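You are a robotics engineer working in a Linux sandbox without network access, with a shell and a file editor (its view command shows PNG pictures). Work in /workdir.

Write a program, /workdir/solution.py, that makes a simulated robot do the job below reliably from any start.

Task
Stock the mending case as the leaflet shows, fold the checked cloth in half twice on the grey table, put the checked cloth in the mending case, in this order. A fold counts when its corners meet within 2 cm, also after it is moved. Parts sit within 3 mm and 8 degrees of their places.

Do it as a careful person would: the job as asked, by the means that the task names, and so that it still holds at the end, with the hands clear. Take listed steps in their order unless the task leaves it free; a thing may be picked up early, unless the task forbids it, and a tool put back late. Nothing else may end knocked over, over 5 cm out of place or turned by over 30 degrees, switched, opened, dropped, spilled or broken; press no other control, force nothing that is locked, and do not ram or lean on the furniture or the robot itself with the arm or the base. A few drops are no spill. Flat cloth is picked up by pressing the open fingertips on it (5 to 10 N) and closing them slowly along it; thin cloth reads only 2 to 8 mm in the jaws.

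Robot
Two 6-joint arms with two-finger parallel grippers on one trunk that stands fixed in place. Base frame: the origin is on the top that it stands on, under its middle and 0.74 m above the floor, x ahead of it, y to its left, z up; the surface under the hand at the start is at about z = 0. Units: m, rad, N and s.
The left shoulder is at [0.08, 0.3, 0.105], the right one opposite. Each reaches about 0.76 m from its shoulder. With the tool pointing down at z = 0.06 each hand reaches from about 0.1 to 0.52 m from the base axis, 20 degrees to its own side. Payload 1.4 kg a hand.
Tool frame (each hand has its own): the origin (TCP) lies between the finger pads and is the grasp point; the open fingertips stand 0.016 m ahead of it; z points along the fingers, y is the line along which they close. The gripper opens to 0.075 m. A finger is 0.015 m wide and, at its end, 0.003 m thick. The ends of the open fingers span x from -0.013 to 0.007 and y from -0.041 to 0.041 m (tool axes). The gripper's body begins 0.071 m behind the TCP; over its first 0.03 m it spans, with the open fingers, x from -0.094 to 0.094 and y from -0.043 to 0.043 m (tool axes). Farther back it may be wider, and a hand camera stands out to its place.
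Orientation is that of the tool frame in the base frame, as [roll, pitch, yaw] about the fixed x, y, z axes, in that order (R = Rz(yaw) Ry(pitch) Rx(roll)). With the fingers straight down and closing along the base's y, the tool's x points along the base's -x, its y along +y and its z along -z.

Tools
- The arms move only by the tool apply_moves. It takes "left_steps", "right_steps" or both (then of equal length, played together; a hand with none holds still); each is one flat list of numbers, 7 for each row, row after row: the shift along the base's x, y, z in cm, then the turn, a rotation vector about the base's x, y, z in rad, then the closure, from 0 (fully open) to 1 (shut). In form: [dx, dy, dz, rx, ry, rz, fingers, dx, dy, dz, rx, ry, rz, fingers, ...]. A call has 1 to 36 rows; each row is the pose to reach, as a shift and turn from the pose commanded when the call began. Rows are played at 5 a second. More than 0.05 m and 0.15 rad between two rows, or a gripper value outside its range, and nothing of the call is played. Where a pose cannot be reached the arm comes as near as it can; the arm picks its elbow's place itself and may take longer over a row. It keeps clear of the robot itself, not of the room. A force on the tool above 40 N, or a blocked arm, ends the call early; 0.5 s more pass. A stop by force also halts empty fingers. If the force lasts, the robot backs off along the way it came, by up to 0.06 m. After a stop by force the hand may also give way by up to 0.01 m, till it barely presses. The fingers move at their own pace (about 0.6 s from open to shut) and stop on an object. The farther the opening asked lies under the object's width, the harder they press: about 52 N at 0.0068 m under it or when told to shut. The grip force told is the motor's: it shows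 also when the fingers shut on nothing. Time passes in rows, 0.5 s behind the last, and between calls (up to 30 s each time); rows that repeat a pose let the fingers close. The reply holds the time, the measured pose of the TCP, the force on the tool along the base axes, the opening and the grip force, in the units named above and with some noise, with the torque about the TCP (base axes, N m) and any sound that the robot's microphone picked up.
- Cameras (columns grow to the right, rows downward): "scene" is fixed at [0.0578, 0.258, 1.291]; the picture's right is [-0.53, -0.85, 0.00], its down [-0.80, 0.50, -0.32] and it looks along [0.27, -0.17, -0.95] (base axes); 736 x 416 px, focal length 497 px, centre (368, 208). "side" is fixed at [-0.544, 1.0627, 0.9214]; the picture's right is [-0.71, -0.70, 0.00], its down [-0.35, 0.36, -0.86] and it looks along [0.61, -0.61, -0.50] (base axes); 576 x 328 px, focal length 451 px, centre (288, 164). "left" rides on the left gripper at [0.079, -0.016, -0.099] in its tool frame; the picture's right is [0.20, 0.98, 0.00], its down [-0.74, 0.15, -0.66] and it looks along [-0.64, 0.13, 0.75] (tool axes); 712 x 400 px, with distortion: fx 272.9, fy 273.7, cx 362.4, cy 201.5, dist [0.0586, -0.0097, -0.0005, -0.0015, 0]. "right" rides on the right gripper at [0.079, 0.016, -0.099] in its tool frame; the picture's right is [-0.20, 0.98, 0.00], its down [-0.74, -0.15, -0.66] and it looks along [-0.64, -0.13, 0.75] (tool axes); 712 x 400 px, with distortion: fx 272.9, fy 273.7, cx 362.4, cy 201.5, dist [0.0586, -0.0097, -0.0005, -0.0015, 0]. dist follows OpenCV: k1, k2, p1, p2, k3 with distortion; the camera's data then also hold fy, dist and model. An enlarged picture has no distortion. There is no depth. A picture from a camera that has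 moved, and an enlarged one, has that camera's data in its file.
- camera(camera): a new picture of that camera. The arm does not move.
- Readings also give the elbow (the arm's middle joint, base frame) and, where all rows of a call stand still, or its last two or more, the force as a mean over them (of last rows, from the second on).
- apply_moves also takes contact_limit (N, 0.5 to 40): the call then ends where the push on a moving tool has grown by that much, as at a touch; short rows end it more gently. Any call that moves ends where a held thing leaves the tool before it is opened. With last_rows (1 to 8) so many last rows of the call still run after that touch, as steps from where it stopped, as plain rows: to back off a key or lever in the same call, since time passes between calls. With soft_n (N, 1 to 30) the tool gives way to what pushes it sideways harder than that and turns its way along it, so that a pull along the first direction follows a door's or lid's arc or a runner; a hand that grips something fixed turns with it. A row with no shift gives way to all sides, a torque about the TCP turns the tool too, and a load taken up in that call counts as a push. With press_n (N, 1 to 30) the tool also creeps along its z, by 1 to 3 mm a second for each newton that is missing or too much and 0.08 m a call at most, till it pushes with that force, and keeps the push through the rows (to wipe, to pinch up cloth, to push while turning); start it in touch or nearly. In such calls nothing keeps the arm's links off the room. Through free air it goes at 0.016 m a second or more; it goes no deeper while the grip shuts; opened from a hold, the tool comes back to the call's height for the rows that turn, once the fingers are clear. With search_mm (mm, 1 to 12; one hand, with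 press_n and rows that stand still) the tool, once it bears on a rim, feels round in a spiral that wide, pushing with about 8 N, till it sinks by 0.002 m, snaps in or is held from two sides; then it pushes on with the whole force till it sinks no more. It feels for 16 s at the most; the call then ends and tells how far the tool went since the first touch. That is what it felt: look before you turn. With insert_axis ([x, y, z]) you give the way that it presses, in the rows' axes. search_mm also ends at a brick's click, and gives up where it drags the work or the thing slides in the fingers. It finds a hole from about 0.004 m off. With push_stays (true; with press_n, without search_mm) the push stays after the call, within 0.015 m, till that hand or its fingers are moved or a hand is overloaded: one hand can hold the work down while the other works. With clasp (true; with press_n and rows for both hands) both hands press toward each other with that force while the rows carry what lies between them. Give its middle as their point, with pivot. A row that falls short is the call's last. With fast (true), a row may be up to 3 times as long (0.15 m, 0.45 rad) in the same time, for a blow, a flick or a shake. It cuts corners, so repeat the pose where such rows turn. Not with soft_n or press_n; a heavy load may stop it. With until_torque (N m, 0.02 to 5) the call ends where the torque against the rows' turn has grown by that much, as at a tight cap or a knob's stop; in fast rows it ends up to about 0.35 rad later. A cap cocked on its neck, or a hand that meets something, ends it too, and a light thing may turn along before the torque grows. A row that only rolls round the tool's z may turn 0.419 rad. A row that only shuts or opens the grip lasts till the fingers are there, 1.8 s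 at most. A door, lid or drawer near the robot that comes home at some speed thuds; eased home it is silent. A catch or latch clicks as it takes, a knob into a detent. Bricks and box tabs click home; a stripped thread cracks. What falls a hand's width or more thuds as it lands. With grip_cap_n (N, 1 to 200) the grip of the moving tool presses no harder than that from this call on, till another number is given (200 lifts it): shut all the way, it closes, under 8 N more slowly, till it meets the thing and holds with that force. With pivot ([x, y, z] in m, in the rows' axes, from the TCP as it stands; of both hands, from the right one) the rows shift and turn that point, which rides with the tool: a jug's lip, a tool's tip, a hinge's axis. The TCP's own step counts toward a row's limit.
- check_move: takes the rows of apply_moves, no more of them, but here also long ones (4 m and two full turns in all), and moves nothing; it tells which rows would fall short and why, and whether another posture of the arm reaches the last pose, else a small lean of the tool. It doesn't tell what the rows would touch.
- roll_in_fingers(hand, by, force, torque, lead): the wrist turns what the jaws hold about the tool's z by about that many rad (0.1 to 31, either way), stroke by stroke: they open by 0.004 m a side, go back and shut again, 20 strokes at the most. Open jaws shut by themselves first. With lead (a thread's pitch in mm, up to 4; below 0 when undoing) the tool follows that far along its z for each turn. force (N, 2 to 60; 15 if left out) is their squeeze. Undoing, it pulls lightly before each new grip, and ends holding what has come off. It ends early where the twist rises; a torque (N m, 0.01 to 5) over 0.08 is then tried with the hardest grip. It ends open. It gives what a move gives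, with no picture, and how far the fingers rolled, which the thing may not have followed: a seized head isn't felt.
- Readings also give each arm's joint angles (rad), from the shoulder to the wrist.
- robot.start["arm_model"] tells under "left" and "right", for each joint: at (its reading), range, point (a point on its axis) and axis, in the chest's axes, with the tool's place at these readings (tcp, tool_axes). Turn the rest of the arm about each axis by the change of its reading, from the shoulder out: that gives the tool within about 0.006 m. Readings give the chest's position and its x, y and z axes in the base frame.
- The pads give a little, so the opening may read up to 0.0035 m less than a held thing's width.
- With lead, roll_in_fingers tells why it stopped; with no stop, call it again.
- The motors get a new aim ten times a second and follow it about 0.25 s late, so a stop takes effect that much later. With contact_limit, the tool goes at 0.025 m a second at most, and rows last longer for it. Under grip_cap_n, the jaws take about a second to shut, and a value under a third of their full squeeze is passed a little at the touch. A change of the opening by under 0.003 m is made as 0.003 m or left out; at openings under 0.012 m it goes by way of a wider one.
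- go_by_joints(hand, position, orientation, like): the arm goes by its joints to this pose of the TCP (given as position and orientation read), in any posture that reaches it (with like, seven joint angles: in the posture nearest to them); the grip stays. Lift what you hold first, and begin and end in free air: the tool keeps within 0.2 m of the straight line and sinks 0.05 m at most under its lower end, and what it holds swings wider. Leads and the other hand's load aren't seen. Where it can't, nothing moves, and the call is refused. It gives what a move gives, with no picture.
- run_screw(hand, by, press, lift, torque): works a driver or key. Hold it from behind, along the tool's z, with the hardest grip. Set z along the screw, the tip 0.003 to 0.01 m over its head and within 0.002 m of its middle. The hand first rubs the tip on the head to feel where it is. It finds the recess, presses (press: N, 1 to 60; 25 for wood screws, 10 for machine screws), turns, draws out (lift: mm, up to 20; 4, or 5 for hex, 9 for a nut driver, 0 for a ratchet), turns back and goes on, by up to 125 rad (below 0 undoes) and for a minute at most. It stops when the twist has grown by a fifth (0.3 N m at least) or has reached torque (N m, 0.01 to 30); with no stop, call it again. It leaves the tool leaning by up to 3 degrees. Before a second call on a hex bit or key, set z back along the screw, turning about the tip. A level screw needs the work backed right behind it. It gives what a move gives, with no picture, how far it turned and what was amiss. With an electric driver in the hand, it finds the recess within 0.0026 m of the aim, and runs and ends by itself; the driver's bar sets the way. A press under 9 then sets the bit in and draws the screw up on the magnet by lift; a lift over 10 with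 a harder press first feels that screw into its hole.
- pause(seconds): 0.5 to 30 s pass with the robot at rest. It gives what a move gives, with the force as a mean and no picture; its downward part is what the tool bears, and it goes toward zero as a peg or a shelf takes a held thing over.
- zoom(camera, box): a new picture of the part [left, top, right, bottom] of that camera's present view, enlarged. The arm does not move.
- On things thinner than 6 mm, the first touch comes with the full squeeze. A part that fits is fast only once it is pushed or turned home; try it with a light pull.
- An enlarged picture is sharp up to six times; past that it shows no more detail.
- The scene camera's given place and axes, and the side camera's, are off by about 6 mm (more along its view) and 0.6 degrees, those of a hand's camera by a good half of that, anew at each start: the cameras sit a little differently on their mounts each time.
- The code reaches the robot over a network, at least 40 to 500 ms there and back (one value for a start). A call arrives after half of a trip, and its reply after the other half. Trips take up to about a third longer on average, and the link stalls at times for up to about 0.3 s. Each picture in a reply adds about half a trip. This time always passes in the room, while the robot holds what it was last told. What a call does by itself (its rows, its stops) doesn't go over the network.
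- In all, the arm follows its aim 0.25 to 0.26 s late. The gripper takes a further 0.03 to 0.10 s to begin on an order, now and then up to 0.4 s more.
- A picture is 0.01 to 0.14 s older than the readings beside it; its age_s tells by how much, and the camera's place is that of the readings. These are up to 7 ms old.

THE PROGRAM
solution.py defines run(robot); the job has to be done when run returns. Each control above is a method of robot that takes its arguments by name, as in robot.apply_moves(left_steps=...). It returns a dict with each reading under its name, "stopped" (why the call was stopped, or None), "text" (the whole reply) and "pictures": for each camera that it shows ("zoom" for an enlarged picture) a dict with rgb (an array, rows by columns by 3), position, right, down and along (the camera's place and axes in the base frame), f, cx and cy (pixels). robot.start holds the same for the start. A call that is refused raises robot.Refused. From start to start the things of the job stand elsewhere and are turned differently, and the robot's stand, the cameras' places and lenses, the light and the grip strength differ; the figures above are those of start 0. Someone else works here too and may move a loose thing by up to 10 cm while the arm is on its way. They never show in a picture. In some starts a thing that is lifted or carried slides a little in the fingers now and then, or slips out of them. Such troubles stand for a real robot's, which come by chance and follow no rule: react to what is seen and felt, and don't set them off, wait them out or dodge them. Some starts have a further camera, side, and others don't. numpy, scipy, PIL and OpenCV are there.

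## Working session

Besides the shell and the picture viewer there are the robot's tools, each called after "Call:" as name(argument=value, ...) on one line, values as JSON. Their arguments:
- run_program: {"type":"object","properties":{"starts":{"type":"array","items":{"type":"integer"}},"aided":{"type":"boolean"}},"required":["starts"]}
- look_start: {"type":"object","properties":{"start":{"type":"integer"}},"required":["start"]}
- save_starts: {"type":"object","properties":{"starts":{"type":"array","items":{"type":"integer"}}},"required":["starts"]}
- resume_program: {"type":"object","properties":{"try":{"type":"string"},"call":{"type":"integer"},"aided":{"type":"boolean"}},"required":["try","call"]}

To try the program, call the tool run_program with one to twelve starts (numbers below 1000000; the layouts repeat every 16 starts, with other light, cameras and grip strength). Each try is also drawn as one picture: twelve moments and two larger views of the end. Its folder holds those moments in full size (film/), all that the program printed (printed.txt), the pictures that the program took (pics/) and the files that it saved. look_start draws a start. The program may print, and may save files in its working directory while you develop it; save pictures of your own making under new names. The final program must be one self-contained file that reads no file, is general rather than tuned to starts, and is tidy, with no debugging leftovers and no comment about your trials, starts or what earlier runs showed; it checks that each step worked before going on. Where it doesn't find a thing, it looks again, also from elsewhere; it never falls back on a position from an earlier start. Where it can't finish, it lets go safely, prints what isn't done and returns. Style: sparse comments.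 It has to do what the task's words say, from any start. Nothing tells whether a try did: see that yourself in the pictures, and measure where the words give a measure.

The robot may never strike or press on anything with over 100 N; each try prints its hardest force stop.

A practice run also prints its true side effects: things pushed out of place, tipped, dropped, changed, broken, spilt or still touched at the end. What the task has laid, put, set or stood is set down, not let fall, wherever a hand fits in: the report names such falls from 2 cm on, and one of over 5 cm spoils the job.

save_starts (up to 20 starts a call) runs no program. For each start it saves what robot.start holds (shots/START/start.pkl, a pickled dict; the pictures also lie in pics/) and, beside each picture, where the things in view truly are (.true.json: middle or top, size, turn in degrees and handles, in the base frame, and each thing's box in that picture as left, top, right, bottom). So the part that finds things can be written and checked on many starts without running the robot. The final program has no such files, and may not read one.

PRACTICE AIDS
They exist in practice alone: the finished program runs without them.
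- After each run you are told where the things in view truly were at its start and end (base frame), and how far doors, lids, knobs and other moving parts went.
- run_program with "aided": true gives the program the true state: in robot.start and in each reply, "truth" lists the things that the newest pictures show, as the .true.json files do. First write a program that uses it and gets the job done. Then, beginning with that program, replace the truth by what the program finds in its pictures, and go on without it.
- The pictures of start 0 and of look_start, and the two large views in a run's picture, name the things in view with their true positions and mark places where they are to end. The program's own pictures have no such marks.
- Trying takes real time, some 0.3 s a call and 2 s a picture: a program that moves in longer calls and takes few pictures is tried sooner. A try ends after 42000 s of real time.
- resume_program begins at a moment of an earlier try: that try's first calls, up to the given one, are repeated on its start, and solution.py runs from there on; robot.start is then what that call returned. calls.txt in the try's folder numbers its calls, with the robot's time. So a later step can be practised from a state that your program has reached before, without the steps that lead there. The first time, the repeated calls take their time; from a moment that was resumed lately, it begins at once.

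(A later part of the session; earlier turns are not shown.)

Call:
run_program(starts=[0,6,2,9,13,29,45,61,77,93,109,189], aided=true)

```text
start 0: the program ran to its end; ended at 549 s after 289 calls; force stops 0; side effects: none; picture: runs/179_start0/film.png
truly, at the start (base frame, m): cotton spool middle [0.608, -0.289, 0.017], turned -85.0 degrees; cotton spool middle [0.57, -0.341, 0.017], turned -99.0 degrees; cotton spool middle [0.171, -0.197, 0.017], turned 55.0 degrees; cotton spool middle [0.337, -0.315, 0.017], turned 88.0 degrees; cotton spool middle [0.617, -0.213, 0.017], turned -111.0 degrees; pin pot middle [0.293, -0.381, 0.013], turned 149.0 degrees; thimble middle [0.333, -0.47, 0.011], turned -112.0 degrees; needle tube middle [0.398, -0.299, 0.031], turned 33.0 degrees; tape measure middle [0.475, -0.467, 0.008], turned -158.0 degrees; checked cloth middle [0.386, 0.232, 0.001], its own corners [[0.227, 0.417, 0.002], [0.205, 0.084, 0.001], [0.536, 0.055, 0.001], [0.559, 0.388, 0.001]], 100% lying open; grey table top [0.348, 0.08, 0.0], turned -90.0 degrees; mending case top [0.441, -0.142, 0.005], turned -90.0 degrees; mending case middle [0.398, -0.142, 0.017], turned -90.0 degrees; mending kit leaflet middle [0.647, 0.203, 0.143], turned -90.0 degrees
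truly, at the end (base frame, m): cotton spool middle [0.608, -0.289, 0.017], turned -85.0 degrees; cotton spool middle [0.57, -0.341, 0.017], turned -99.0 degrees; cotton spool middle [0.171, -0.197, 0.017], turned 55.0 degrees; cotton spool middle [0.337, -0.315, 0.017], turned 88.0 degrees; cotton spool middle [0.617, -0.213, 0.017], turned -111.0 degrees; pin pot middle [0.293, -0.381, 0.013], turned 149.0 degrees; thimble middle [0.333, -0.47, 0.011], turned -112.0 degrees; needle tube middle [0.398, -0.299, 0.031], turned 33.0 degrees; tape measure middle [0.475, -0.467, 0.008], turned -158.0 degrees; checked cloth middle [0.464, -0.154, 0.01], its own corners [[0.395, -0.069, 0.015], [0.385, -0.076, 0.007], [0.392, -0.071, 0.007], [0.391, -0.067, 0.013]], 26% lying open; grey table top [0.348, 0.08, 0.0], turned -90.0 degrees; mending case top [0.441, -0.142, 0.005], turned -90.0 degrees; mending case middle [0.398, -0.142, 0.017], turned -90.0 degrees; mending kit leaflet middle [0.647, 0.203, 0.143], turned -90.0 degrees

start 6: the program ran to its end; ended at 479 s after 347 calls; force stops 0; side effects: none; picture: runs/179_start6/film.png
truly, at the start (base frame, m): cotton spool middle [0.381, -0.362, 0.017], turned -148.0 degrees; cotton spool middle [0.199, -0.219, 0.017], turned 176.0 degrees; cotton spool middle [0.358, -0.48, 0.017], turned -150.0 degrees; cotton spool middle [0.137, -0.377, 0.017], turned 28.0 degrees; cotton spool middle [0.444, -0.449, 0.017], turned 179.0 degrees; pin pot middle [0.237, -0.303, 0.013], turned 19.0 degrees; thimble middle [0.129, -0.243, 0.011], turned -41.0 degrees; needle tube middle [0.496, -0.3, 0.031], turned -67.0 degrees; tape measure middle [0.555, -0.318, 0.008], turned -37.0 degrees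; checked cloth middle [0.4, 0.235, 0.001], its own corners [[0.222, 0.401, 0.002], [0.237, 0.067, 0.001], [0.569, 0.076, 0.001], [0.554, 0.409, 0.001]], 100% lying open; grey table top [0.348, 0.08, 0.0], turned -90.0 degrees; mending case top [0.441, -0.142, 0.005], turned -90.0 degrees; mending case middle [0.398, -0.142, 0.017], turned -90.0 degrees; mending kit leaflet middle [0.666, 0.253, 0.143], turned -89.0 degrees
truly, at the end (base frame, m): cotton spool middle [0.381, -0.362, 0.017], turned -148.0 degrees; cotton spool middle [0.199, -0.219, 0.017], turned 176.0 degrees; cotton spool middle [0.358, -0.48, 0.017], turned -150.0 degrees; cotton spool middle [0.137, -0.377, 0.017], turned 28.0 degrees; cotton spool middle [0.444, -0.449, 0.017], turned 179.0 degrees; pin pot middle [0.237, -0.303, 0.013], turned 19.0 degrees; thimble middle [0.129, -0.243, 0.011], turned -41.0 degrees; needle tube middle [0.496, -0.3, 0.031], turned -67.0 degrees; tape measure middle [0.555, -0.318, 0.008], turned -37.0 degrees; checked cloth middle [0.444, -0.158, 0.01], its own corners [[0.353, -0.094, 0.017], [0.358, -0.088, 0.007], [0.362, -0.085, 0.007], [0.359, -0.09, 0.013]], 26% lying open; grey table top [0.348, 0.08, 0.0], turned -90.0 degrees; mending case top [0.441, -0.142, 0.005], turned -90.0 degrees; mending case middle [0.398, -0.142, 0.017], turned -90.0 degrees

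start 2: the program ran to its end; ended at 394 s after 277 calls; force stops 0; side effects: none; picture: runs/179_start2/film.png
truly, at the start (base frame, m): cotton spool middle [0.306, -0.59, 0.017], turned 42.0 degrees; cotton spool middle [0.118, -0.582, 0.017], turned -128.0 degrees; cotton spool middle [0.396, -0.587, 0.017], turned -150.0 degrees; cotton spool middle [-0.015, -0.398, 0.017], turned 23.0 degrees; cotton spool middle [0.114, -0.524, 0.017], turned 66.0 degrees; pin pot middle [0.403, -0.642, 0.013], turned 72.0 degrees; thimble middle [0.24, -0.616, 0.011], turned 137.0 degrees; needle tube middle [0.537, -0.478, 0.031], turned -17.0 degrees; tape measure middle [0.127, -0.659, 0.008], turned 171.0 degrees; checked cloth middle [0.277, -0.04, 0.001], its own corners [[0.059, 0.07, 0.002], [0.166, -0.246, 0.001], [0.483, -0.146, 0.001], [0.377, 0.17, 0.001]], 100% lying open; grey table top [0.298, -0.17, 0.0], turned -90.0 degrees; mending case top [0.391, -0.392, 0.005], turned -90.0 degrees; mending case middle [0.348, -0.392, 0.017], turned -90.0 degrees; mending kit leaflet middle [0.613, -0.023, 0.143], turned -88.0 degrees
truly, at the end (base frame, m): cotton spool middle [0.306, -0.59, 0.017], turned 42.0 degrees; cotton spool middle [0.118, -0.582, 0.017], turned -128.0 degrees; cotton spool middle [0.396, -0.587, 0.017], turned -150.0 degrees; cotton spool middle [-0.015, -0.398, 0.017], turned 23.0 degrees; cotton spool middle [0.114, -0.524, 0.017], turned 66.0 degrees; pin pot middle [0.403, -0.642, 0.013], turned 72.0 degrees; thimble middle [0.24, -0.616, 0.011], turned 137.0 degrees; needle tube middle [0.537, -0.478, 0.031], turned -17.0 degrees; tape measure middle [0.127, -0.659, 0.008], turned 171.0 degrees; checked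 cloth middle [0.411, -0.407, 0.011], its own corners [[0.334, -0.331, 0.017], [0.339, -0.319, 0.007], [0.338, -0.321, 0.007], [0.342, -0.326, 0.014]], 26% lying open; grey table top [0.298, -0.17, 0.0], turned -90.0 degrees; mending case top [0.391, -0.392, 0.005], turned -90.0 degrees; mending case middle [0.348, -0.392, 0.017], turned -90.0 degrees; mending kit leaflet middle [0.613, -0.023, 0.143], turned -88.0 degrees

start 9: the program ran to its end; ended at 1056 s after 666 calls; force stops 0; side effects: none; picture: runs/179_start9/film.png
truly, at the start (base frame, m): cotton spool middle [0.367, -0.557, 0.017], turned -92.0 degrees; cotton spool middle [0.422, -0.606, 0.017], turned 103.0 degrees; cotton spool middle [0.454, -0.67, 0.017], turned 170.0 degrees; cotton spool middle [0.14, -0.508, 0.017], turned 2.0 degrees; cotton spool middle [0.188, -0.489, 0.017], turned 12.0 degrees; pin pot middle [0.661, -0.443, 0.013], turned 84.0 degrees; thimble middle [0.395, -0.515, 0.011], turned 91.0 degrees; needle tube middle [0.45, -0.559, 0.031], turned -173.0 degrees; tape measure middle [0.298, -0.525, 0.008], turned -175.0 degrees; checked cloth middle [0.336, 0.042, 0.001], its own corners [[0.105, 0.118, 0.002], [0.256, -0.179, 0.001], [0.555, -0.034, 0.001], [0.404, 0.264, 0.001]], 100% lying open; grey table top [0.348, -0.12, 0.0], turned -90.0 degrees; mending case top [0.441, -0.342, 0.005], turned -90.0 degrees; mending kit leaflet middle [0.66, 0.069, 0.143], turned -92.0 degrees; mending case middle [0.398, -0.342, 0.017], turned -90.0 degrees
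truly, at the end (base frame, m): cotton spool middle [0.367, -0.557, 0.017], turned -92.0 degrees; cotton spool middle [0.422, -0.606, 0.017], turned 103.0 degrees; cotton spool middle [0.454, -0.67, 0.017], turned 170.0 degrees; cotton spool middle [0.14, -0.508, 0.017], turned 2.0 degrees; cotton spool middle [0.188, -0.489, 0.017], turned 12.0 degrees; pin pot middle [0.661, -0.443, 0.013], turned 84.0 degrees; thimble middle [0.395, -0.515, 0.011], turned 91.0 degrees; needle tube middle [0.45, -0.559, 0.031], turned -173.0 degrees; tape measure middle [0.298, -0.525, 0.008], turned -175.0 degrees; checked cloth middle [0.311, 0.018, 0.002], its own corners [[0.489, -0.04, 0.001], [0.163, -0.075, 0.001], [0.152, -0.069, 0.002], [0.474, -0.053, 0.011]], 54% lying open; grey table top [0.348, -0.12, 0.0], turned -90.0 degrees; mending case top [0.441, -0.342, 0.005], turned -90.0 degrees; mending kit leaflet middle [0.66, 0.069, 0.143], turned -92.0 degrees; mending case middle [0.398, -0.342, 0.017], turned -90.0 degrees

start 13: the program ran to its end; ended at 427 s after 280 calls; force stops 0; side effects: none; picture: runs/179_start13/film.png
truly, at the start (base frame, m): cotton spool middle [0.056, -0.473, 0.017], turned -27.0 degrees; cotton spool middle [0.288, -0.62, 0.017], turned 107.0 degrees; cotton spool middle [0.468, -0.498, 0.017], turned 150.0 degrees; cotton spool middle [0.14, -0.47, 0.017], turned 128.0 degrees; cotton spool middle [0.198, -0.545, 0.017], turned -156.0 degrees; pin pot middle [0.396, -0.567, 0.013], turned 113.0 degrees; thimble middle [0.585, -0.343, 0.011], turned 150.0 degrees; needle tube middle [0.487, -0.581, 0.031], turned -117.0 degrees; tape measure middle [0.256, -0.475, 0.008], turned 70.0 degrees;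 checked cloth middle [0.334, 0.066, 0.001], its own corners [[0.168, 0.244, 0.002], [0.159, -0.089, 0.001], [0.491, -0.105, 0.001], [0.5, 0.229, 0.001]], 100% lying open; grey table top [0.298, -0.07, 0.0], turned -90.0 degrees; mending case top [0.391, -0.292, 0.005], turned -90.0 degrees; mending kit leaflet middle [0.613, 0.055, 0.143], turned -87.0 degrees
truly, at the end (base frame, m): cotton spool middle [0.056, -0.473, 0.017], turned -27.0 degrees; cotton spool middle [0.288, -0.62, 0.017], turned 107.0 degrees; cotton spool middle [0.468, -0.498, 0.017], turned 150.0 degrees; cotton spool middle [0.14, -0.47, 0.017], turned 128.0 degrees; cotton spool middle [0.198, -0.545, 0.017], turned -156.0 degrees; pin pot middle [0.396, -0.567, 0.013], turned 113.0 degrees; thimble middle [0.585, -0.343, 0.011], turned 150.0 degrees; needle tube middle [0.487, -0.581, 0.031], turned -117.0 degrees; tape measure middle [0.256, -0.475, 0.008], turned 70.0 degrees; checked cloth middle [0.403, -0.301, 0.01], its own corners [[0.318, -0.231, 0.012], [0.32, -0.242, 0.006], [0.32, -0.231, 0.006], [0.332, -0.199, 0.008]], 28% lying open; grey table top [0.298, -0.07, 0.0], turned -90.0 degrees; mending case top [0.391, -0.292, 0.005], turned -90.0 degrees

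start 29: the program ran to its end; ended at 934 s after 661 calls; force stops 0; side effects: none; picture: runs/179_start29/film.png
truly, at the start (base frame, m): cotton spool middle [0.056, -0.473, 0.017], turned -27.0 degrees; cotton spool middle [0.288, -0.62, 0.017], turned 107.0 degrees; cotton spool middle [0.468, -0.498, 0.017], turned 150.0 degrees; cotton spool middle [0.14, -0.47, 0.017], turned 128.0 degrees; cotton spool middle [0.198, -0.545, 0.017], turned -156.0 degrees; pin pot middle [0.396, -0.567, 0.013], turned 113.0 degrees; thimble middle [0.585, -0.343, 0.011], turned 150.0 degrees; needle tube middle [0.487, -0.581, 0.031], turned -117.0 degrees; tape measure middle [0.256, -0.475, 0.008], turned 70.0 degrees; checked cloth middle [0.334, 0.066, 0.001], its own corners [[0.168, 0.244, 0.002], [0.159, -0.089, 0.001], [0.491, -0.105, 0.001], [0.5, 0.229, 0.001]], 100% lying open; grey table top [0.298, -0.07, 0.0], turned -90.0 degrees; mending case top [0.391, -0.292, 0.005], turned -90.0 degrees; mending kit leaflet middle [0.613, 0.055, 0.143], turned -87.0 degrees
truly, at the end (base frame, m): cotton spool middle [0.056, -0.473, 0.017], turned -27.0 degrees; cotton spool middle [0.288, -0.62, 0.017], turned 107.0 degrees; cotton spool middle [0.468, -0.498, 0.017], turned 150.0 degrees; cotton spool middle [0.14, -0.47, 0.017], turned 128.0 degrees; cotton spool middle [0.198, -0.545, 0.017], turned -156.0 degrees; pin pot middle [0.396, -0.567, 0.013], turned 113.0 degrees; thimble middle [0.585, -0.343, 0.011], turned 150.0 degrees; needle tube middle [0.487, -0.581, 0.031], turned -117.0 degrees; tape measure middle [0.256, -0.475, 0.008], turned 70.0 degrees; checked cloth middle [0.297, 0.04, 0.003], its own corners [[0.47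, -0.027, 0.006], [0.143, -0.045, 0.001], [0.134, -0.043, 0.004], [0.457, -0.026, 0.007]], 53% lying open; grey table top [0.298, -0.07, 0.0], turned -90.0 degrees; mending case top [0.391, -0.292, 0.005], turned -90.0 degrees; mending kit leaflet middle [0.613, 0.055, 0.143], turned -87.0 degrees; mending case middle [0.348, -0.292, 0.017], turned -90.0 degrees

start 45: the program ran to its end; ended at 414 s after 284 calls; force stops 0; side effects: none; picture: runs/179_start45/film.png
truly, at the start (base frame, m): cotton spool middle [0.056, -0.473, 0.017], turned -27.0 degrees; cotton spool middle [0.288, -0.62, 0.017], turned 107.0 degrees; cotton spool middle [0.468, -0.498, 0.017], turned 150.0 degrees; cotton spool middle [0.14, -0.47, 0.017], turned 128.0 degrees; cotton spool middle [0.198, -0.545, 0.017], turned -156.0 degrees; pin pot middle [0.396, -0.567, 0.013], turned 113.0 degrees; thimble middle [0.585, -0.343, 0.011], turned 150.0 degrees; needle tube middle [0.487, -0.581, 0.031], turned -117.0 degrees; tape measure middle [0.256, -0.475, 0.008], turned 70.0 degrees; checked cloth middle [0.334, 0.066, 0.001], its own corners [[0.168, 0.244, 0.002], [0.159, -0.089, 0.001], [0.491, -0.105, 0.001], [0.5, 0.229, 0.001]], 100% lying open; grey table top [0.298, -0.07, 0.0], turned -90.0 degrees; mending case top [0.391, -0.292, 0.005], turned -90.0 degrees; mending kit leaflet middle [0.613, 0.055, 0.143], turned -87.0 degrees
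truly, at the end (base frame, m): cotton spool middle [0.056, -0.473, 0.017], turned -27.0 degrees; cotton spool middle [0.288, -0.62, 0.017], turned 107.0 degrees; cotton spool middle [0.468, -0.498, 0.017], turned 150.0 degrees; cotton spool middle [0.198, -0.545, 0.017], turned -156.0 degrees; pin pot middle [0.396, -0.567, 0.013], turned 113.0 degrees; thimble middle [0.585, -0.343, 0.011], turned 150.0 degrees; needle tube middle [0.487, -0.581, 0.031], turned -117.0 degrees; tape measure middle [0.256, -0.475, 0.008], turned 70.0 degrees; checked cloth middle [0.395, -0.289, 0.01], its own corners [[0.311, -0.208, 0.014], [0.316, -0.22, 0.006], [0.317, -0.217, 0.007], [0.321, -0.198, 0.011]], 26% lying open; grey table top [0.298, -0.07, 0.0], turned -90.0 degrees; mending case top [0.391, -0.292, 0.005], turned -90.0 degrees

start 61: the program ran to its end; ended at 259 s after 180 calls; force stops 0; side effects: none; picture: runs/179_start61/film.png
truly, at the start (base frame, m): cotton spool middle [0.056, -0.473, 0.017], turned -27.0 degrees; cotton spool middle [0.288, -0.62, 0.017], turned 107.0 degrees; cotton spool middle [0.468, -0.498, 0.017], turned 150.0 degrees; cotton spool middle [0.14, -0.47, 0.017], turned 128.0 degrees; cotton spool middle [0.198, -0.545, 0.017], turned -156.0 degrees; pin pot middle [0.396, -0.567, 0.013], turned 113.0 degrees; thimble middle [0.585, -0.343, 0.011], turned 150.0 degrees; needle tube middle [0.487, -0.581, 0.031], turned -117.0 degrees; tape measure middle [0.256, -0.475, 0.008], turned 70.0 degrees; checked cloth middle [0.334, 0.066, 0.001], its own corners [[0.168, 0.244, 0.002], [0.159, -0.089, 0.001], [0.491, -0.105, 0.001], [0.5, 0.229, 0.001]], 100% lying open; grey table top [0.298, -0.07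, 0.0], turned -90.0 degrees; mending case top [0.391, -0.292, 0.005], turned -90.0 degrees; mending kit leaflet middle [0.613, 0.055, 0.143], turned -87.0 degrees
truly, at the end (base frame, m): cotton spool middle [0.056, -0.473, 0.017], turned -27.0 degrees; cotton spool middle [0.288, -0.62, 0.017], turned 107.0 degrees; cotton spool middle [0.468, -0.498, 0.017], turned 150.0 degrees; cotton spool middle [0.14, -0.47, 0.017], turned 128.0 degrees; cotton spool middle [0.198, -0.545, 0.017], turned -156.0 degrees; pin pot middle [0.396, -0.567, 0.013], turned 113.0 degrees; thimble middle [0.585, -0.343, 0.011], turned 150.0 degrees; needle tube middle [0.487, -0.581, 0.031], turned -117.0 degrees; tape measure middle [0.256, -0.475, 0.008], turned 70.0 degrees; checked cloth middle [0.359, 0.056, 0.005], its own corners [[0.349, -0.007, 0.012], [0.251, -0.041, 0.001], [0.248, -0.044, 0.002], [0.33, -0.006, 0.01]], 36% lying open; grey table top [0.298, -0.07, 0.0], turned -90.0 degrees; mending case top [0.391, -0.292, 0.005], turned -90.0 degrees; mending case middle [0.348, -0.292, 0.017], turned -90.0 degrees; mending kit leaflet middle [0.613, 0.055, 0.143], turned -87.0 degrees

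start 77: the program ran to its end; ended at 385 s after 276 calls; force stops 0; side effects: none; picture: runs/179_start77/film.png
truly, at the start (base frame, m): cotton spool middle [0.056, -0.473, 0.017], turned -27.0 degrees; cotton spool middle [0.288, -0.62, 0.017], turned 107.0 degrees; cotton spool middle [0.468, -0.498, 0.017], turned 150.0 degrees; cotton spool middle [0.14, -0.47, 0.017], turned 128.0 degrees; cotton spool middle [0.198, -0.545, 0.017], turned -156.0 degrees; pin pot middle [0.396, -0.567, 0.013], turned 113.0 degrees; thimble middle [0.585, -0.343, 0.011], turned 150.0 degrees; needle tube middle [0.487, -0.581, 0.031], turned -117.0 degrees; tape measure middle [0.256, -0.475, 0.008], turned 70.0 degrees; checked cloth middle [0.334, 0.066, 0.001], its own corners [[0.168, 0.244, 0.002], [0.159, -0.089, 0.001], [0.491, -0.105, 0.001], [0.5, 0.229, 0.001]], 100% lying open; grey table top [0.298, -0.07, 0.0], turned -90.0 degrees; mending case top [0.391, -0.292, 0.005], turned -90.0 degrees; mending kit leaflet middle [0.613, 0.055, 0.143], turned -87.0 degrees
truly, at the end (base frame, m): cotton spool middle [0.056, -0.473, 0.017], turned -27.0 degrees; cotton spool middle [0.288, -0.62, 0.017], turned 107.0 degrees; cotton spool middle [0.468, -0.498, 0.017], turned 150.0 degrees; cotton spool middle [0.14, -0.47, 0.017], turned 128.0 degrees; cotton spool middle [0.198, -0.545, 0.017], turned -156.0 degrees; pin pot middle [0.396, -0.567, 0.013], turned 113.0 degrees; thimble middle [0.585, -0.343, 0.011], turned 150.0 degrees; needle tube middle [0.487, -0.581, 0.031], turned -117.0 degrees; tape measure middle [0.256, -0.475, 0.008], turned 70.0 degrees; checked cloth middle [0.393, -0.289, 0.013], its own corners [[0.317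, -0.217, 0.019], [0.32, -0.209, 0.006], [0.322, -0.212, 0.008], [0.32, -0.205, 0.017]], 25% lying open; grey table top [0.298, -0.07, 0.0], turned -90.0 degrees; mending case top [0.391, -0.292, 0.005], turned -90.0 degrees; mending kit leaflet middle [0.613, 0.055, 0.143], turned -87.0 degrees; mending case middle [0.348, -0.292, 0.017], turned -90.0 degrees

start 93: the program ran to its end; ended at 401 s after 281 calls; force stops 0; side effects: none; picture: runs/179_start93/film.png
truly, at the start (base frame, m): cotton spool middle [0.056, -0.473, 0.017], turned -27.0 degrees; cotton spool middle [0.288, -0.62, 0.017], turned 107.0 degrees; cotton spool middle [0.468, -0.498, 0.017], turned 150.0 degrees; cotton spool middle [0.14, -0.47, 0.017], turned 128.0 degrees; cotton spool middle [0.198, -0.545, 0.017], turned -156.0 degrees; pin pot middle [0.396, -0.567, 0.013], turned 113.0 degrees; thimble middle [0.585, -0.343, 0.011], turned 150.0 degrees; needle tube middle [0.487, -0.581, 0.031], turned -117.0 degrees; tape measure middle [0.256, -0.475, 0.008], turned 70.0 degrees; checked cloth middle [0.334, 0.066, 0.001], its own corners [[0.168, 0.244, 0.002], [0.159, -0.089, 0.001], [0.491, -0.105, 0.001], [0.5, 0.229, 0.001]], 100% lying open; grey table top [0.298, -0.07, 0.0], turned -90.0 degrees; mending case top [0.391, -0.292, 0.005], turned -90.0 degrees; mending kit leaflet middle [0.613, 0.055, 0.143], turned -87.0 degrees
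truly, at the end (base frame, m): cotton spool middle [0.288, -0.62, 0.017], turned 107.0 degrees; cotton spool middle [0.468, -0.498, 0.017], turned 150.0 degrees; cotton spool middle [0.14, -0.47, 0.017], turned 128.0 degrees; cotton spool middle [0.198, -0.545, 0.017], turned -156.0 degrees; pin pot middle [0.396, -0.567, 0.013], turned 113.0 degrees; thimble middle [0.585, -0.343, 0.011], turned 150.0 degrees; needle tube middle [0.487, -0.581, 0.031], turned -117.0 degrees; tape measure middle [0.256, -0.475, 0.008], turned 70.0 degrees; checked cloth middle [0.41, -0.291, 0.009], its own corners [[0.333, -0.214, 0.021], [0.34, -0.207, 0.006], [0.34, -0.201, 0.008], [0.342, -0.201, 0.015]], 27% lying open; grey table top [0.298, -0.07, 0.0], turned -90.0 degrees; mending case top [0.391, -0.292, 0.005], turned -90.0 degrees

start 109: the program ran to its end; ended at 372 s after 270 calls; force stops 0; side effects: none; picture: runs/179_start109/film.png
truly, at the start (base frame, m): cotton spool middle [0.056, -0.473, 0.017], turned -27.0 degrees; cotton spool middle [0.288, -0.62, 0.017], turned 107.0 degrees; cotton spool middle [0.468, -0.498, 0.017], turned 150.0 degrees; cotton spool middle [0.14, -0.47, 0.017], turned 128.0 degrees; cotton spool middle [0.198, -0.545, 0.017], turned -156.0 degrees; pin pot middle [0.396, -0.567, 0.013], turned 113.0 degrees; thimble middle [0.585, -0.343, 0.011], turned 150.0 degrees; needle tube middle [0.487, -0.581, 0.031], turned -117.0 degrees; tape measure middle [0.256, -0.475, 0.008], turned 70.0 degrees; checked cloth middle [0.334, 0.066, 0.001], its own corners [[0.168, 0.244, 0.002], [0.159, -0.089, 0.001], [0.491, -0.105, 0.001], [0.5, 0.229, 0.001]], 100% lying open; grey table top [0.298, -0.07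, 0.0], turned -90.0 degrees; mending case top [0.391, -0.292, 0.005], turned -90.0 degrees; mending kit leaflet middle [0.613, 0.055, 0.143], turned -87.0 degrees
truly, at the end (base frame, m): cotton spool middle [0.056, -0.473, 0.017], turned -27.0 degrees; cotton spool middle [0.288, -0.62, 0.017], turned 107.0 degrees; cotton spool middle [0.468, -0.498, 0.017], turned 150.0 degrees; cotton spool middle [0.14, -0.47, 0.017], turned 128.0 degrees; cotton spool middle [0.198, -0.545, 0.017], turned -156.0 degrees; pin pot middle [0.396, -0.567, 0.013], turned 113.0 degrees; thimble middle [0.585, -0.343, 0.011], turned 150.0 degrees; needle tube middle [0.487, -0.581, 0.031], turned -117.0 degrees; tape measure middle [0.256, -0.475, 0.008], turned 70.0 degrees; checked cloth middle [0.411, -0.307, 0.01], its own corners [[0.348, -0.216, 0.016], [0.338, -0.228, 0.006], [0.338, -0.222, 0.008], [0.346, -0.21, 0.016]], 27% lying open; grey table top [0.298, -0.07, 0.0], turned -90.0 degrees; mending case top [0.391, -0.292, 0.005], turned -90.0 degrees

start 189: the program ran to its end; ended at 942 s after 663 calls; force stops 0; side effects: none; picture: runs/179_start189/film.png
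truly, at the start (base frame, m): cotton spool middle [0.056, -0.473, 0.017], turned -27.0 degrees; cotton spool middle [0.288, -0.62, 0.017], turned 107.0 degrees; cotton spool middle [0.468, -0.498, 0.017], turned 150.0 degrees; cotton spool middle [0.14, -0.47, 0.017], turned 128.0 degrees; cotton spool middle [0.198, -0.545, 0.017], turned -156.0 degrees; pin pot middle [0.396, -0.567, 0.013], turned 113.0 degrees; thimble middle [0.585, -0.343, 0.011], turned 150.0 degrees; needle tube middle [0.487, -0.581, 0.031], turned -117.0 degrees; tape measure middle [0.256, -0.475, 0.008], turned 70.0 degrees; checked cloth middle [0.334, 0.066, 0.001], its own corners [[0.168, 0.244, 0.002], [0.159, -0.089, 0.001], [0.491, -0.105, 0.001], [0.5, 0.229, 0.001]], 100% lying open; grey table top [0.298, -0.07, 0.0], turned -90.0 degrees; mending case top [0.391, -0.292, 0.005], turned -90.0 degrees; mending kit leaflet middle [0.613, 0.055, 0.143], turned -87.0 degrees; mending case middle [0.348, -0.292, 0.017], turned -90.0 degrees
truly, at the end (base frame, m): cotton spool middle [0.056, -0.473, 0.017], turned -27.0 degrees; cotton spool middle [0.288, -0.62, 0.017], turned 107.0 degrees; cotton spool middle [0.468, -0.498, 0.017], turned 150.0 degrees; cotton spool middle [0.14, -0.47, 0.017], turned 128.0 degrees; cotton spool middle [0.198, -0.545, 0.017], turned -156.0 degrees; pin pot middle [0.396, -0.567, 0.013], turned 113.0 degrees; thimble middle [0.585, -0.343, 0.011], turned 150.0 degrees; needle tube middle [0.487, -0.581, 0.031], turned -117.0 degrees; tape measure middle [0.256, -0.475, 0.008], turned 70.0 degrees; checked cloth middle [0.294, 0.049, 0.003], its own corners [[0.465, -0.013, 0.011], [0.138, -0.031, 0.002], [0.132, -0.034, 0.002], [0.453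, -0.021, 0.01]], 52% lying open; grey table top [0.298, -0.07, 0.0], turned -90.0 degrees; mending case top [0.391, -0.292, 0.005], turned -90.0 degrees; mending kit leaflet middle [0.613, 0.055, 0.143], turned -87.0 degrees; mending case middle [0.348, -0.292, 0.017], turned -90.0 degrees
```

```bash
cd /workdir && python3 f13.py 179 v; sed -n 100,157p src/6_stock.py
```

```text
179_start13 gross
179_start189 no fold
179_start29 no fold
179_start61 no fold
179_start9 no fold
179/0 -5,5,8 -6,-3,7 -4,1,0 M13 | -4,6,8 -6,2,6 -2,4,0 M14 |
179/109 -14,8,8 -16,2,8 -4,-2,0 M21 | -9,10,9 -15,8,9 -3,0,1 M22 |
179/2 8,8,12 2,4,12 2,-2,0 M17 | 11,-4,10 6,4,7 1,0,0 M16 |
179/45 -14,14,4 -22,4,6 -2,0,0 M25 | -10,-6,8 -20,4,4 -2,0,0 M23 |
179/6 3,4,13 -1,0,11 -3,2,0 M14 | 8,-7,10 4,-1,6 -2,2,0 M16 |
179/77 10,2,12 -8,-4,12 -2,0,0 M18 | 6,-4,12 -6,-1,10 2,1,1 M15 |
179/93 8,-4,14 -3,-1,8 -2,-2,0 M16 | 10,-7,14 -3,2,8 -3,0,1 M19 |
7 mean [-0.5  5.2 10. ] [-7.5  0.2  9. ] [-2.1 -0.6  0.3] sd [9.5 5.3 3.1] [7.9 3.1 2.3] [1.7 1.5 0.2] M 13 14 16 17 18 21 25
7 mean [ 1.6 -1.6 10.1] [-5.9  2.6  7.2] [-1.3  0.9  0.5] sd [8.6 6.4 2.1] [8.7 2.9 1.8] [1.7 1.3 0.5] M 14 15 16 16 19 22 23
soft fail 0.38, with shift (-3, 0) 0.36
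            self.room.parts[:] = [old for old in self.room.parts if norm(old.middle - new.middle) > .017
                                  and (old.upright or old.known or old.merit > new.merit - .1)] + [new]
            new.known = True

    def find(self, name):
        def likelihood(part):
            return part.merit + (part.name == name) + 2 * (part.name in THREADS and name in THREADS or part.name == name)

        last_search = min(self.searches + 9, 24)
        for _ in range(40):
            if self.known(name):
                return self.known(name)
            wanted = 2 if self.searches < last_search - 6 else 0
            doubtful = [part for part in self.room.parts if not part.known and likelihood(part) > wanted]
            if doubtful:
                self.inspect(max(doubtful, key=likelihood))
            elif self.searches < last_search:
                self.search()
            else:
                break
        self.fallen = self.fallen or Part(name, apply(self.room.case, PARTS_MIDDLE))
        raise Trouble('it was not found')

    def seat(self, name, mouth=False):
        x, y, top, bottom = SEATS[name]
        return apply(self.room.case, [x, y, top if mouth else bottom])

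    def holds(self, part, leans, spare, without=None):
        """Tool poses that hold a part, with their leans and costs, the cheapest first."""
        arm, outward = self.arm, heading(self.arm.outward(part.foot))
        point = part.foot + (part.shape.reach + TIP - PINCH[2]) * Z if part.upright else part.middle + .003 * Z
        turns = span(2 if part.upright else 3.1, .1)
        turns, leans = grid(turns[abs(hand_down(outward + turns)[:, :, 1] @ part.axis) < .45], leans).T
        matrices = hand_down(outward + turns, leans)
        tools = pose(point - matrices @ PINCH, matrices)
        room = np.min([arm.clearance(each, part.shape.width + spare, without=without)
                       for each in (tools, backed(tools, .025), backed(tools, .05), shifted(tools, .04 * Z))]
                      + [arm.clearance(tools, part.shape.width + closing, without=without) for closing in (0, spare / 2)], 0)
        strain = np.nan_to_num(np.maximum(-.62 - backward(arm.root, tools)[:, 2], 0))
        costs = 2 * abs(leans - .1) + .4 * abs(turns) + .02 / np.clip(room, 1e-4, .012) + 20 * strain
        if part is without:
            costs += 3 * ~self.room.in_sight(part, place(tools @ arm.mount))
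        if not part.upright:
            axes = np.array([part.righted(-matrix[:, 2]).axis @ matrix for matrix in matrices])
            costs += 40 * abs(standing_lean(axes) - .15) + 30 * abs(axes[:, 1])
        order = [i for i in np.argsort(costs) if room[i] > .001]
        return tools[order], leans[order], costs[order]

    def grasps(self, part):
        """Grasps and their openings, first those in which the part can go straight to its seat."""
        for all_leans in (np.arange(-.5, .81, .1), np.arange(-.55, 1, .025)):
            _, leans, costs = self.holds(Part(part.name, self.seat(part.name)), all_leans, .008, part)
            seat_costs = dict(zip(leans[::-1], costs[::-1]))
            options = [(cost + seat_costs.get(lean, 50) + .02 / spare + self.failures * self.rig.random.uniform(0, 4), tool, spare)
                       for spare in (.028, .016) for tool, lean, cost in zip(*self.holds(part, all_leans, spare, part))]
            for _, tool, spare in sorted(options, key=lambda option: option[0]):
                yield tool, part.shape.width + spare
```

```bash
cd /workdir && python3 f18.py '17[89]'; for s in 9 29 189 61; do ./lg 179_start$s 'GAP|width|behind' | head -8; done; python3 vm.py '179_start(0|2|13|45|77|109|6|93)$' dev_look:l:3:0,0,.62 4
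```

```text
178/45   3-0:-12,-1  c0-t:14,-31  g1.9 n1 h0:-4,-12,11  h3:-5,-26,20  L:18,36,13  l -4 o:5,5,14     -2,1,14     F:-1,0,12    -3,-1,10   M12 14
178/189  3-0:-11,-1  c0-t:15,-29  g2.2 n1 h0:-2,-11,7   h3:-5,-27,19  L:14,40,13  l -9 o:2,12,12    -6,0,14     F:-4,0,10    -6,-2,10   M13 12
178/61   3-0:-12,-2  c0-t:15,-26  g3.0 n1 h0:-3,-21,11  h3:-7,-28,12  L:22,34,14  l -9 o:0,14,20    -4,0,12     F:-4,10,6    -4,0,6     M13 13
179/0    3-0:-13,1   c0-t:13,-28  g3.4 n1 h0:-2,-20,13  h3:-6,-21,19  L:19,32,12  l -9 o:0,6,14     -6,-4,6     F:-5,5,8     -6,-3,7    M13 15
178/29   3-0:-11,-2  c0-t:11,-31  g2.1 n1 h0:-3,-16,8   h3:-5,-31,19  L:16,44,14  l -7 o:2,12,14    -5,6,18     F:0,2,12     -6,2,12    M14 15
178/93   3-0:-13,-1  c0-t:14,-29  g2.3 n1 h0:-1,-20,12  h3:-6,-28,17  L:10,39,12  l -8 o:2,8,10     -6,2,14     F:0,1,10     -6,-2,10   M14 15
179/6    3-0:-14,-3  c0-t:15,-28  g2.5 n1 h0:-1,-18,13  h3:-4,-28,18  L:16,40,14  l-12 o:4,14,16    -2,4,14     F:3,4,13     -1,0,11    M14 16
178/9    3-0:-10,-3  c0-t:14,-28  g2.0 n1 h0:-3,-12,7   h3:-7,-27,21  L:14,39,11  l -5 o:2,11,12    -6,4,18     F:-5,4,10    -7,-2,10   M15 14
178/77   3-0:-15,0   c0-t:14,-28  g2.2 n1 h0:-5,-20,13  h3:-10,-30,17 L:19,36,14  l -7 o:-10,6,5    -8,-6,8     F:-9,-3,6    -7,-7,6    M15 17
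178/109  3-0:-11,8   c0-t:14,-32  g2.7 n1 h0:-2,-16,10  h3:1,-27,21   L:18,41,14  l -4 o:6,12,14    0,5,18      F:4,6,14     -2,2,14    M16 17
179/93   3-0:-12,-2  c0-t:13,-29  g2.5 n1 h0:0,-21,12   h3:-1,-27,21  L:17,38,14  l-11 o:8,6,16     -4,2,14     F:8,-4,14    -3,-1,8    M17 20
179/2    3-0:-11,-2  c0-t:11,-33  g2.8 n1 h0:-4,-26,11  h3:-5,-38,13  L:20,46,14  l -6 o:9,15,14    3,7,14      F:8,8,12     2,4,12     M17 16
179/77   3-0:-14,-3  c0-t:15,-26  g2.6 n1 h0:-4,-9,10   h3:-6,-27,21  L:22,34,10  l -7 o:12,8,17    -4,2,24     F:10,2,12    -8,-4,12   M18 16
178/6    3-0:-14,0   c0-t:16,-29  g3.2 n1 h0:7,-20,11   h3:9,-21,9    L:19,34,16  l-11 o:3,10,17    -4,4,17     F:-8,10,8    -6,0,13    M19 23
178/2    3-0:-14,-6  c0-t:9,-34   g2.2 n1 h0:-1,-29,14  h3:-6,-39,13  L:20,44,14  l -6 o:13,3,12    7,-3,13     F:13,-1,10   8,-6,10    M19 24
178/13   3-0:-12,1   c0-t:13,-31  g2.8 n1 h0:-1,-19,10  h3:-4,-27,19  L:22,40,14  l -5 o:20,7,15    -2,2,14     F:18,3,10    -2,0,8     M21 23
179/109  3-0:-11,-2  c0-t:17,-29  g2.7 n1 h0:-2,-12,9   h3:-4,-26,21  L:14,42,14  l-12 o:-6,19,16   -14,7,16    F:-14,8,8    -16,2,8    M21 22
179/45   3-0:-12,1   c0-t:15,-29  g2.9 n1 h0:-2,-10,9   h3:-5,-23,21  L:18,36,12  l -9 o:-4,22,16   -21,9,14    F:-14,14,4   -22,4,6    M25 23
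178/0    3-0:-13,0   c0-t:16,-27  g2.4 n1 h0:2,-24,3    h3:-7,-11,21  L:20,32,14  l -4 o:17,2,10    -11,-2,10   F:15,-2,11   -12,-2,8   M27 26
179/13   3-0:-11,2   c0-t:13,-31  g3.2 n1 h0:0,-20,9    h3:-3,-28,11  L:14,42,14  l-12 o:-6,20,10   -39,7,0     F:-9,16,6    -41,2,0    M45 45
47 83s GAP 2.6 2.7
121 210s NOTE width 149.8
134 233s GAP 0.0 3.1
136 235s NOTE behind 0.0
145 247s NOTE width 152.6
155 265s GAP 0.0 3.1
157 267s NOTE behind 0.0
166 278s NOTE width 154.3
48 76s GAP 2.6 2.7
123 192s NOTE width 152.0
136 211s GAP 0.0 2.9
138 213s NOTE behind 0.0276
147 223s NOTE width 151.5
157 239s GAP 0.0 2.9
159 240s NOTE behind 0.023
168 251s NOTE width 153.1
52 85s GAP 2.2 2.2
126 200s NOTE width 144.4
139 220s GAP 0.0 3.2
141 221s NOTE behind 0.0
150 232s NOTE width 144.9
160 247s GAP 0.0 3.2
162 249s NOTE behind 0.0
171 259s NOTE width 145.4
51 81s GAP 2.7 2.1
125 196s NOTE width 145.8
138 216s GAP 1.8 2.7
140 218s NOTE behind 0.0
```

View /workdir/v/a.png

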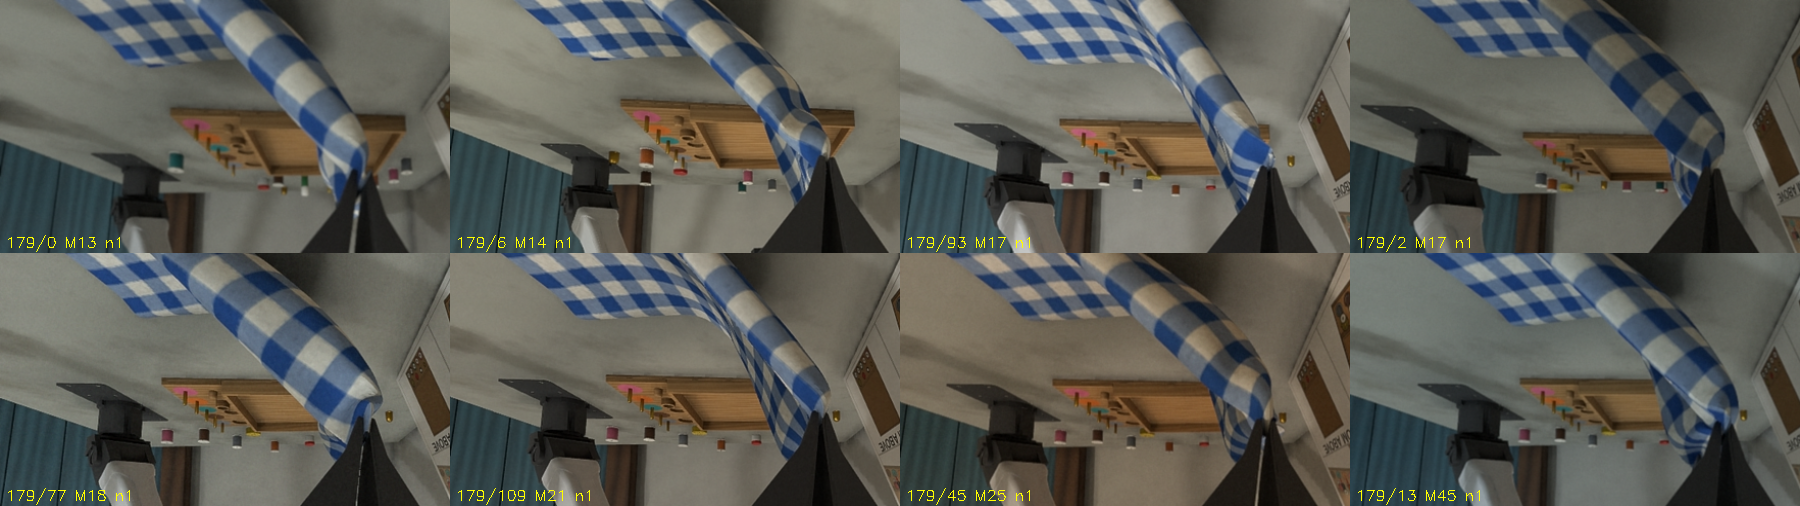

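```bash
cd /workdir && cat > t111.py <<'E'
import f18,re,sys,numpy as np
for d in f18.load(sys.argv[1]):
    N=d['N']; p=N['pressed'][0]; w=re.findall(r'NOTE width (\S+)',d['text'])
    if not w: continue
    u=(p[0]-p[1])[:2]; u/=np.linalg.norm(u); Q=np.array([u,[-u[1],u[0]]]); a=Q@(p[4]-p[0])[:2]
    print(d['name'] if 'name' in d else list(d), 'seen',w[0],'tip %.1f d %.1f  tip-seen %.1f z %.1f'%(a[1],a[0],a[1]-float(w[0]),p[4][2]),'gap',d['gap'],'M %.0f'%f18.M(d['fold']),re.findall(r'NOTE roll \S+ (\S+)',d['text']))
E
python3 t111.py '17[89]'; python3 vm.py '179_start(0|2|13|45|77|109|6|93)$' dev_step:l:0:0,0,.62 4
```

```text
178/0 seen 161.3 tip 142.2 d -20.6  tip-seen -19.1 z 2.0 gap [('3.4', '2.4')] M 27 ['-3.9', '2.8476', '3.4']
178/109 seen 148.8 tip 143.8 d -19.7  tip-seen -5.0 z 3.0 gap [('2.7', '2.7')] M 16 ['-5.4', '-0.2694', '1.5531']
178/13 seen 153.9 tip 143.5 d -21.8  tip-seen -10.4 z 2.0 gap [('3.2', '2.8')] M 21 ['-2.9228', '-5.7', '0.5461']
178/189 seen 147.0 tip 144.1 d -18.7  tip-seen -2.9 z 1.0 gap [('2.7', '2.2')] M 13 ['4.1', '-2.0227', '0.6882']
178/2 seen 144.1 tip 146.7 d -17.7  tip-seen 2.6 z 1.0 gap [('2.5', '2.2')] M 19 ['-4.6', '-0.8244', '2.7589']
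178/29 seen 149.0 tip 144.6 d -18.7  tip-seen -4.4 z -2.0 gap [('2.9', '2.1')] M 14 ['6.7', '0.6358', '0.8392']
178/45 seen 150.1 tip 143.1 d -17.3  tip-seen -7.0 z 1.0 gap [('2.9', '1.9')] M 12 ['-6.5', '-0.8171', '1.1798']
178/6 seen 150.7 tip 142.8 d -15.0  tip-seen -7.9 z 1.0 gap [('2.0', '3.2')] M 19 ['1.7536', '0.3357', '0.1307']
178/61 seen 151.2 tip 142.6 d -18.2  tip-seen -8.6 z 2.0 gap [('2.4', '3.0')] M 13 ['-0.1153', '-0.5618', '1.036']
178/77 seen 150.6 tip 141.5 d -16.3  tip-seen -9.1 z 2.0 gap [('3.8', '2.2')] M 15 ['-2.1206', '2.0657', '-0.974']
178/9 seen 149.6 tip 143.1 d -21.9  tip-seen -6.5 z -1.0 gap [('2.4', '2.0')] M 15 ['1.4863', '-1.3692', '2.208']
178/93 seen 149.5 tip 143.9 d -19.0  tip-seen -5.6 z -1.0 gap [('2.3', '2.3')] M 14 ['5.8', '-0.1256', '1.4139']
179/0 seen 159.0 tip 150.6 d -19.9  tip-seen -8.4 z 1.0 gap [('3.6', '3.4')] M 13 ['4.2', '0.0528', '0.4418']
179/109 seen 144.7 tip 150.5 d -16.6  tip-seen 5.8 z 2.0 gap [('1.8', '2.7')] M 21 ['19.5', '-1.9035', '0.1561', '0.9647']
179/13 seen 151.8 tip 151.4 d -20.8  tip-seen -0.4 z 1.0 gap [('3.2', '3.2')] M 45 ['4.5', '0.6197', '2.5301']
179/2 seen 147.9 tip 154.8 d -22.2  tip-seen 6.9 z 0.0 gap [('2.0', '2.8')] M 17 ['-3.3', '-1.8272', '1.5618']
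179/45 seen 151.7 tip 151.3 d -19.8  tip-seen -0.4 z 1.0 gap [('3.8', '2.9')] M 25 ['8.1', '4.5', '2.4145', '1.7645']
179/6 seen 150.8 tip 151.8 d -15.2  tip-seen 1.0 z 1.0 gap [('2.0', '2.5')] M 14 ['4.8', '-1.4772', '1.3805']
179/77 seen 151.7 tip 147.7 d -19.8  tip-seen -4.0 z 1.0 gap [('2.9', '2.6')] M 18 ['-1.4678', '0.6829', '2.2904']
179/93 seen 145.5 tip 153.7 d -16.0  tip-seen 8.2 z -1.0 gap [('1.9', '2.5')] M 17 ['4.0', '-0.6196', '-1.2903']
```

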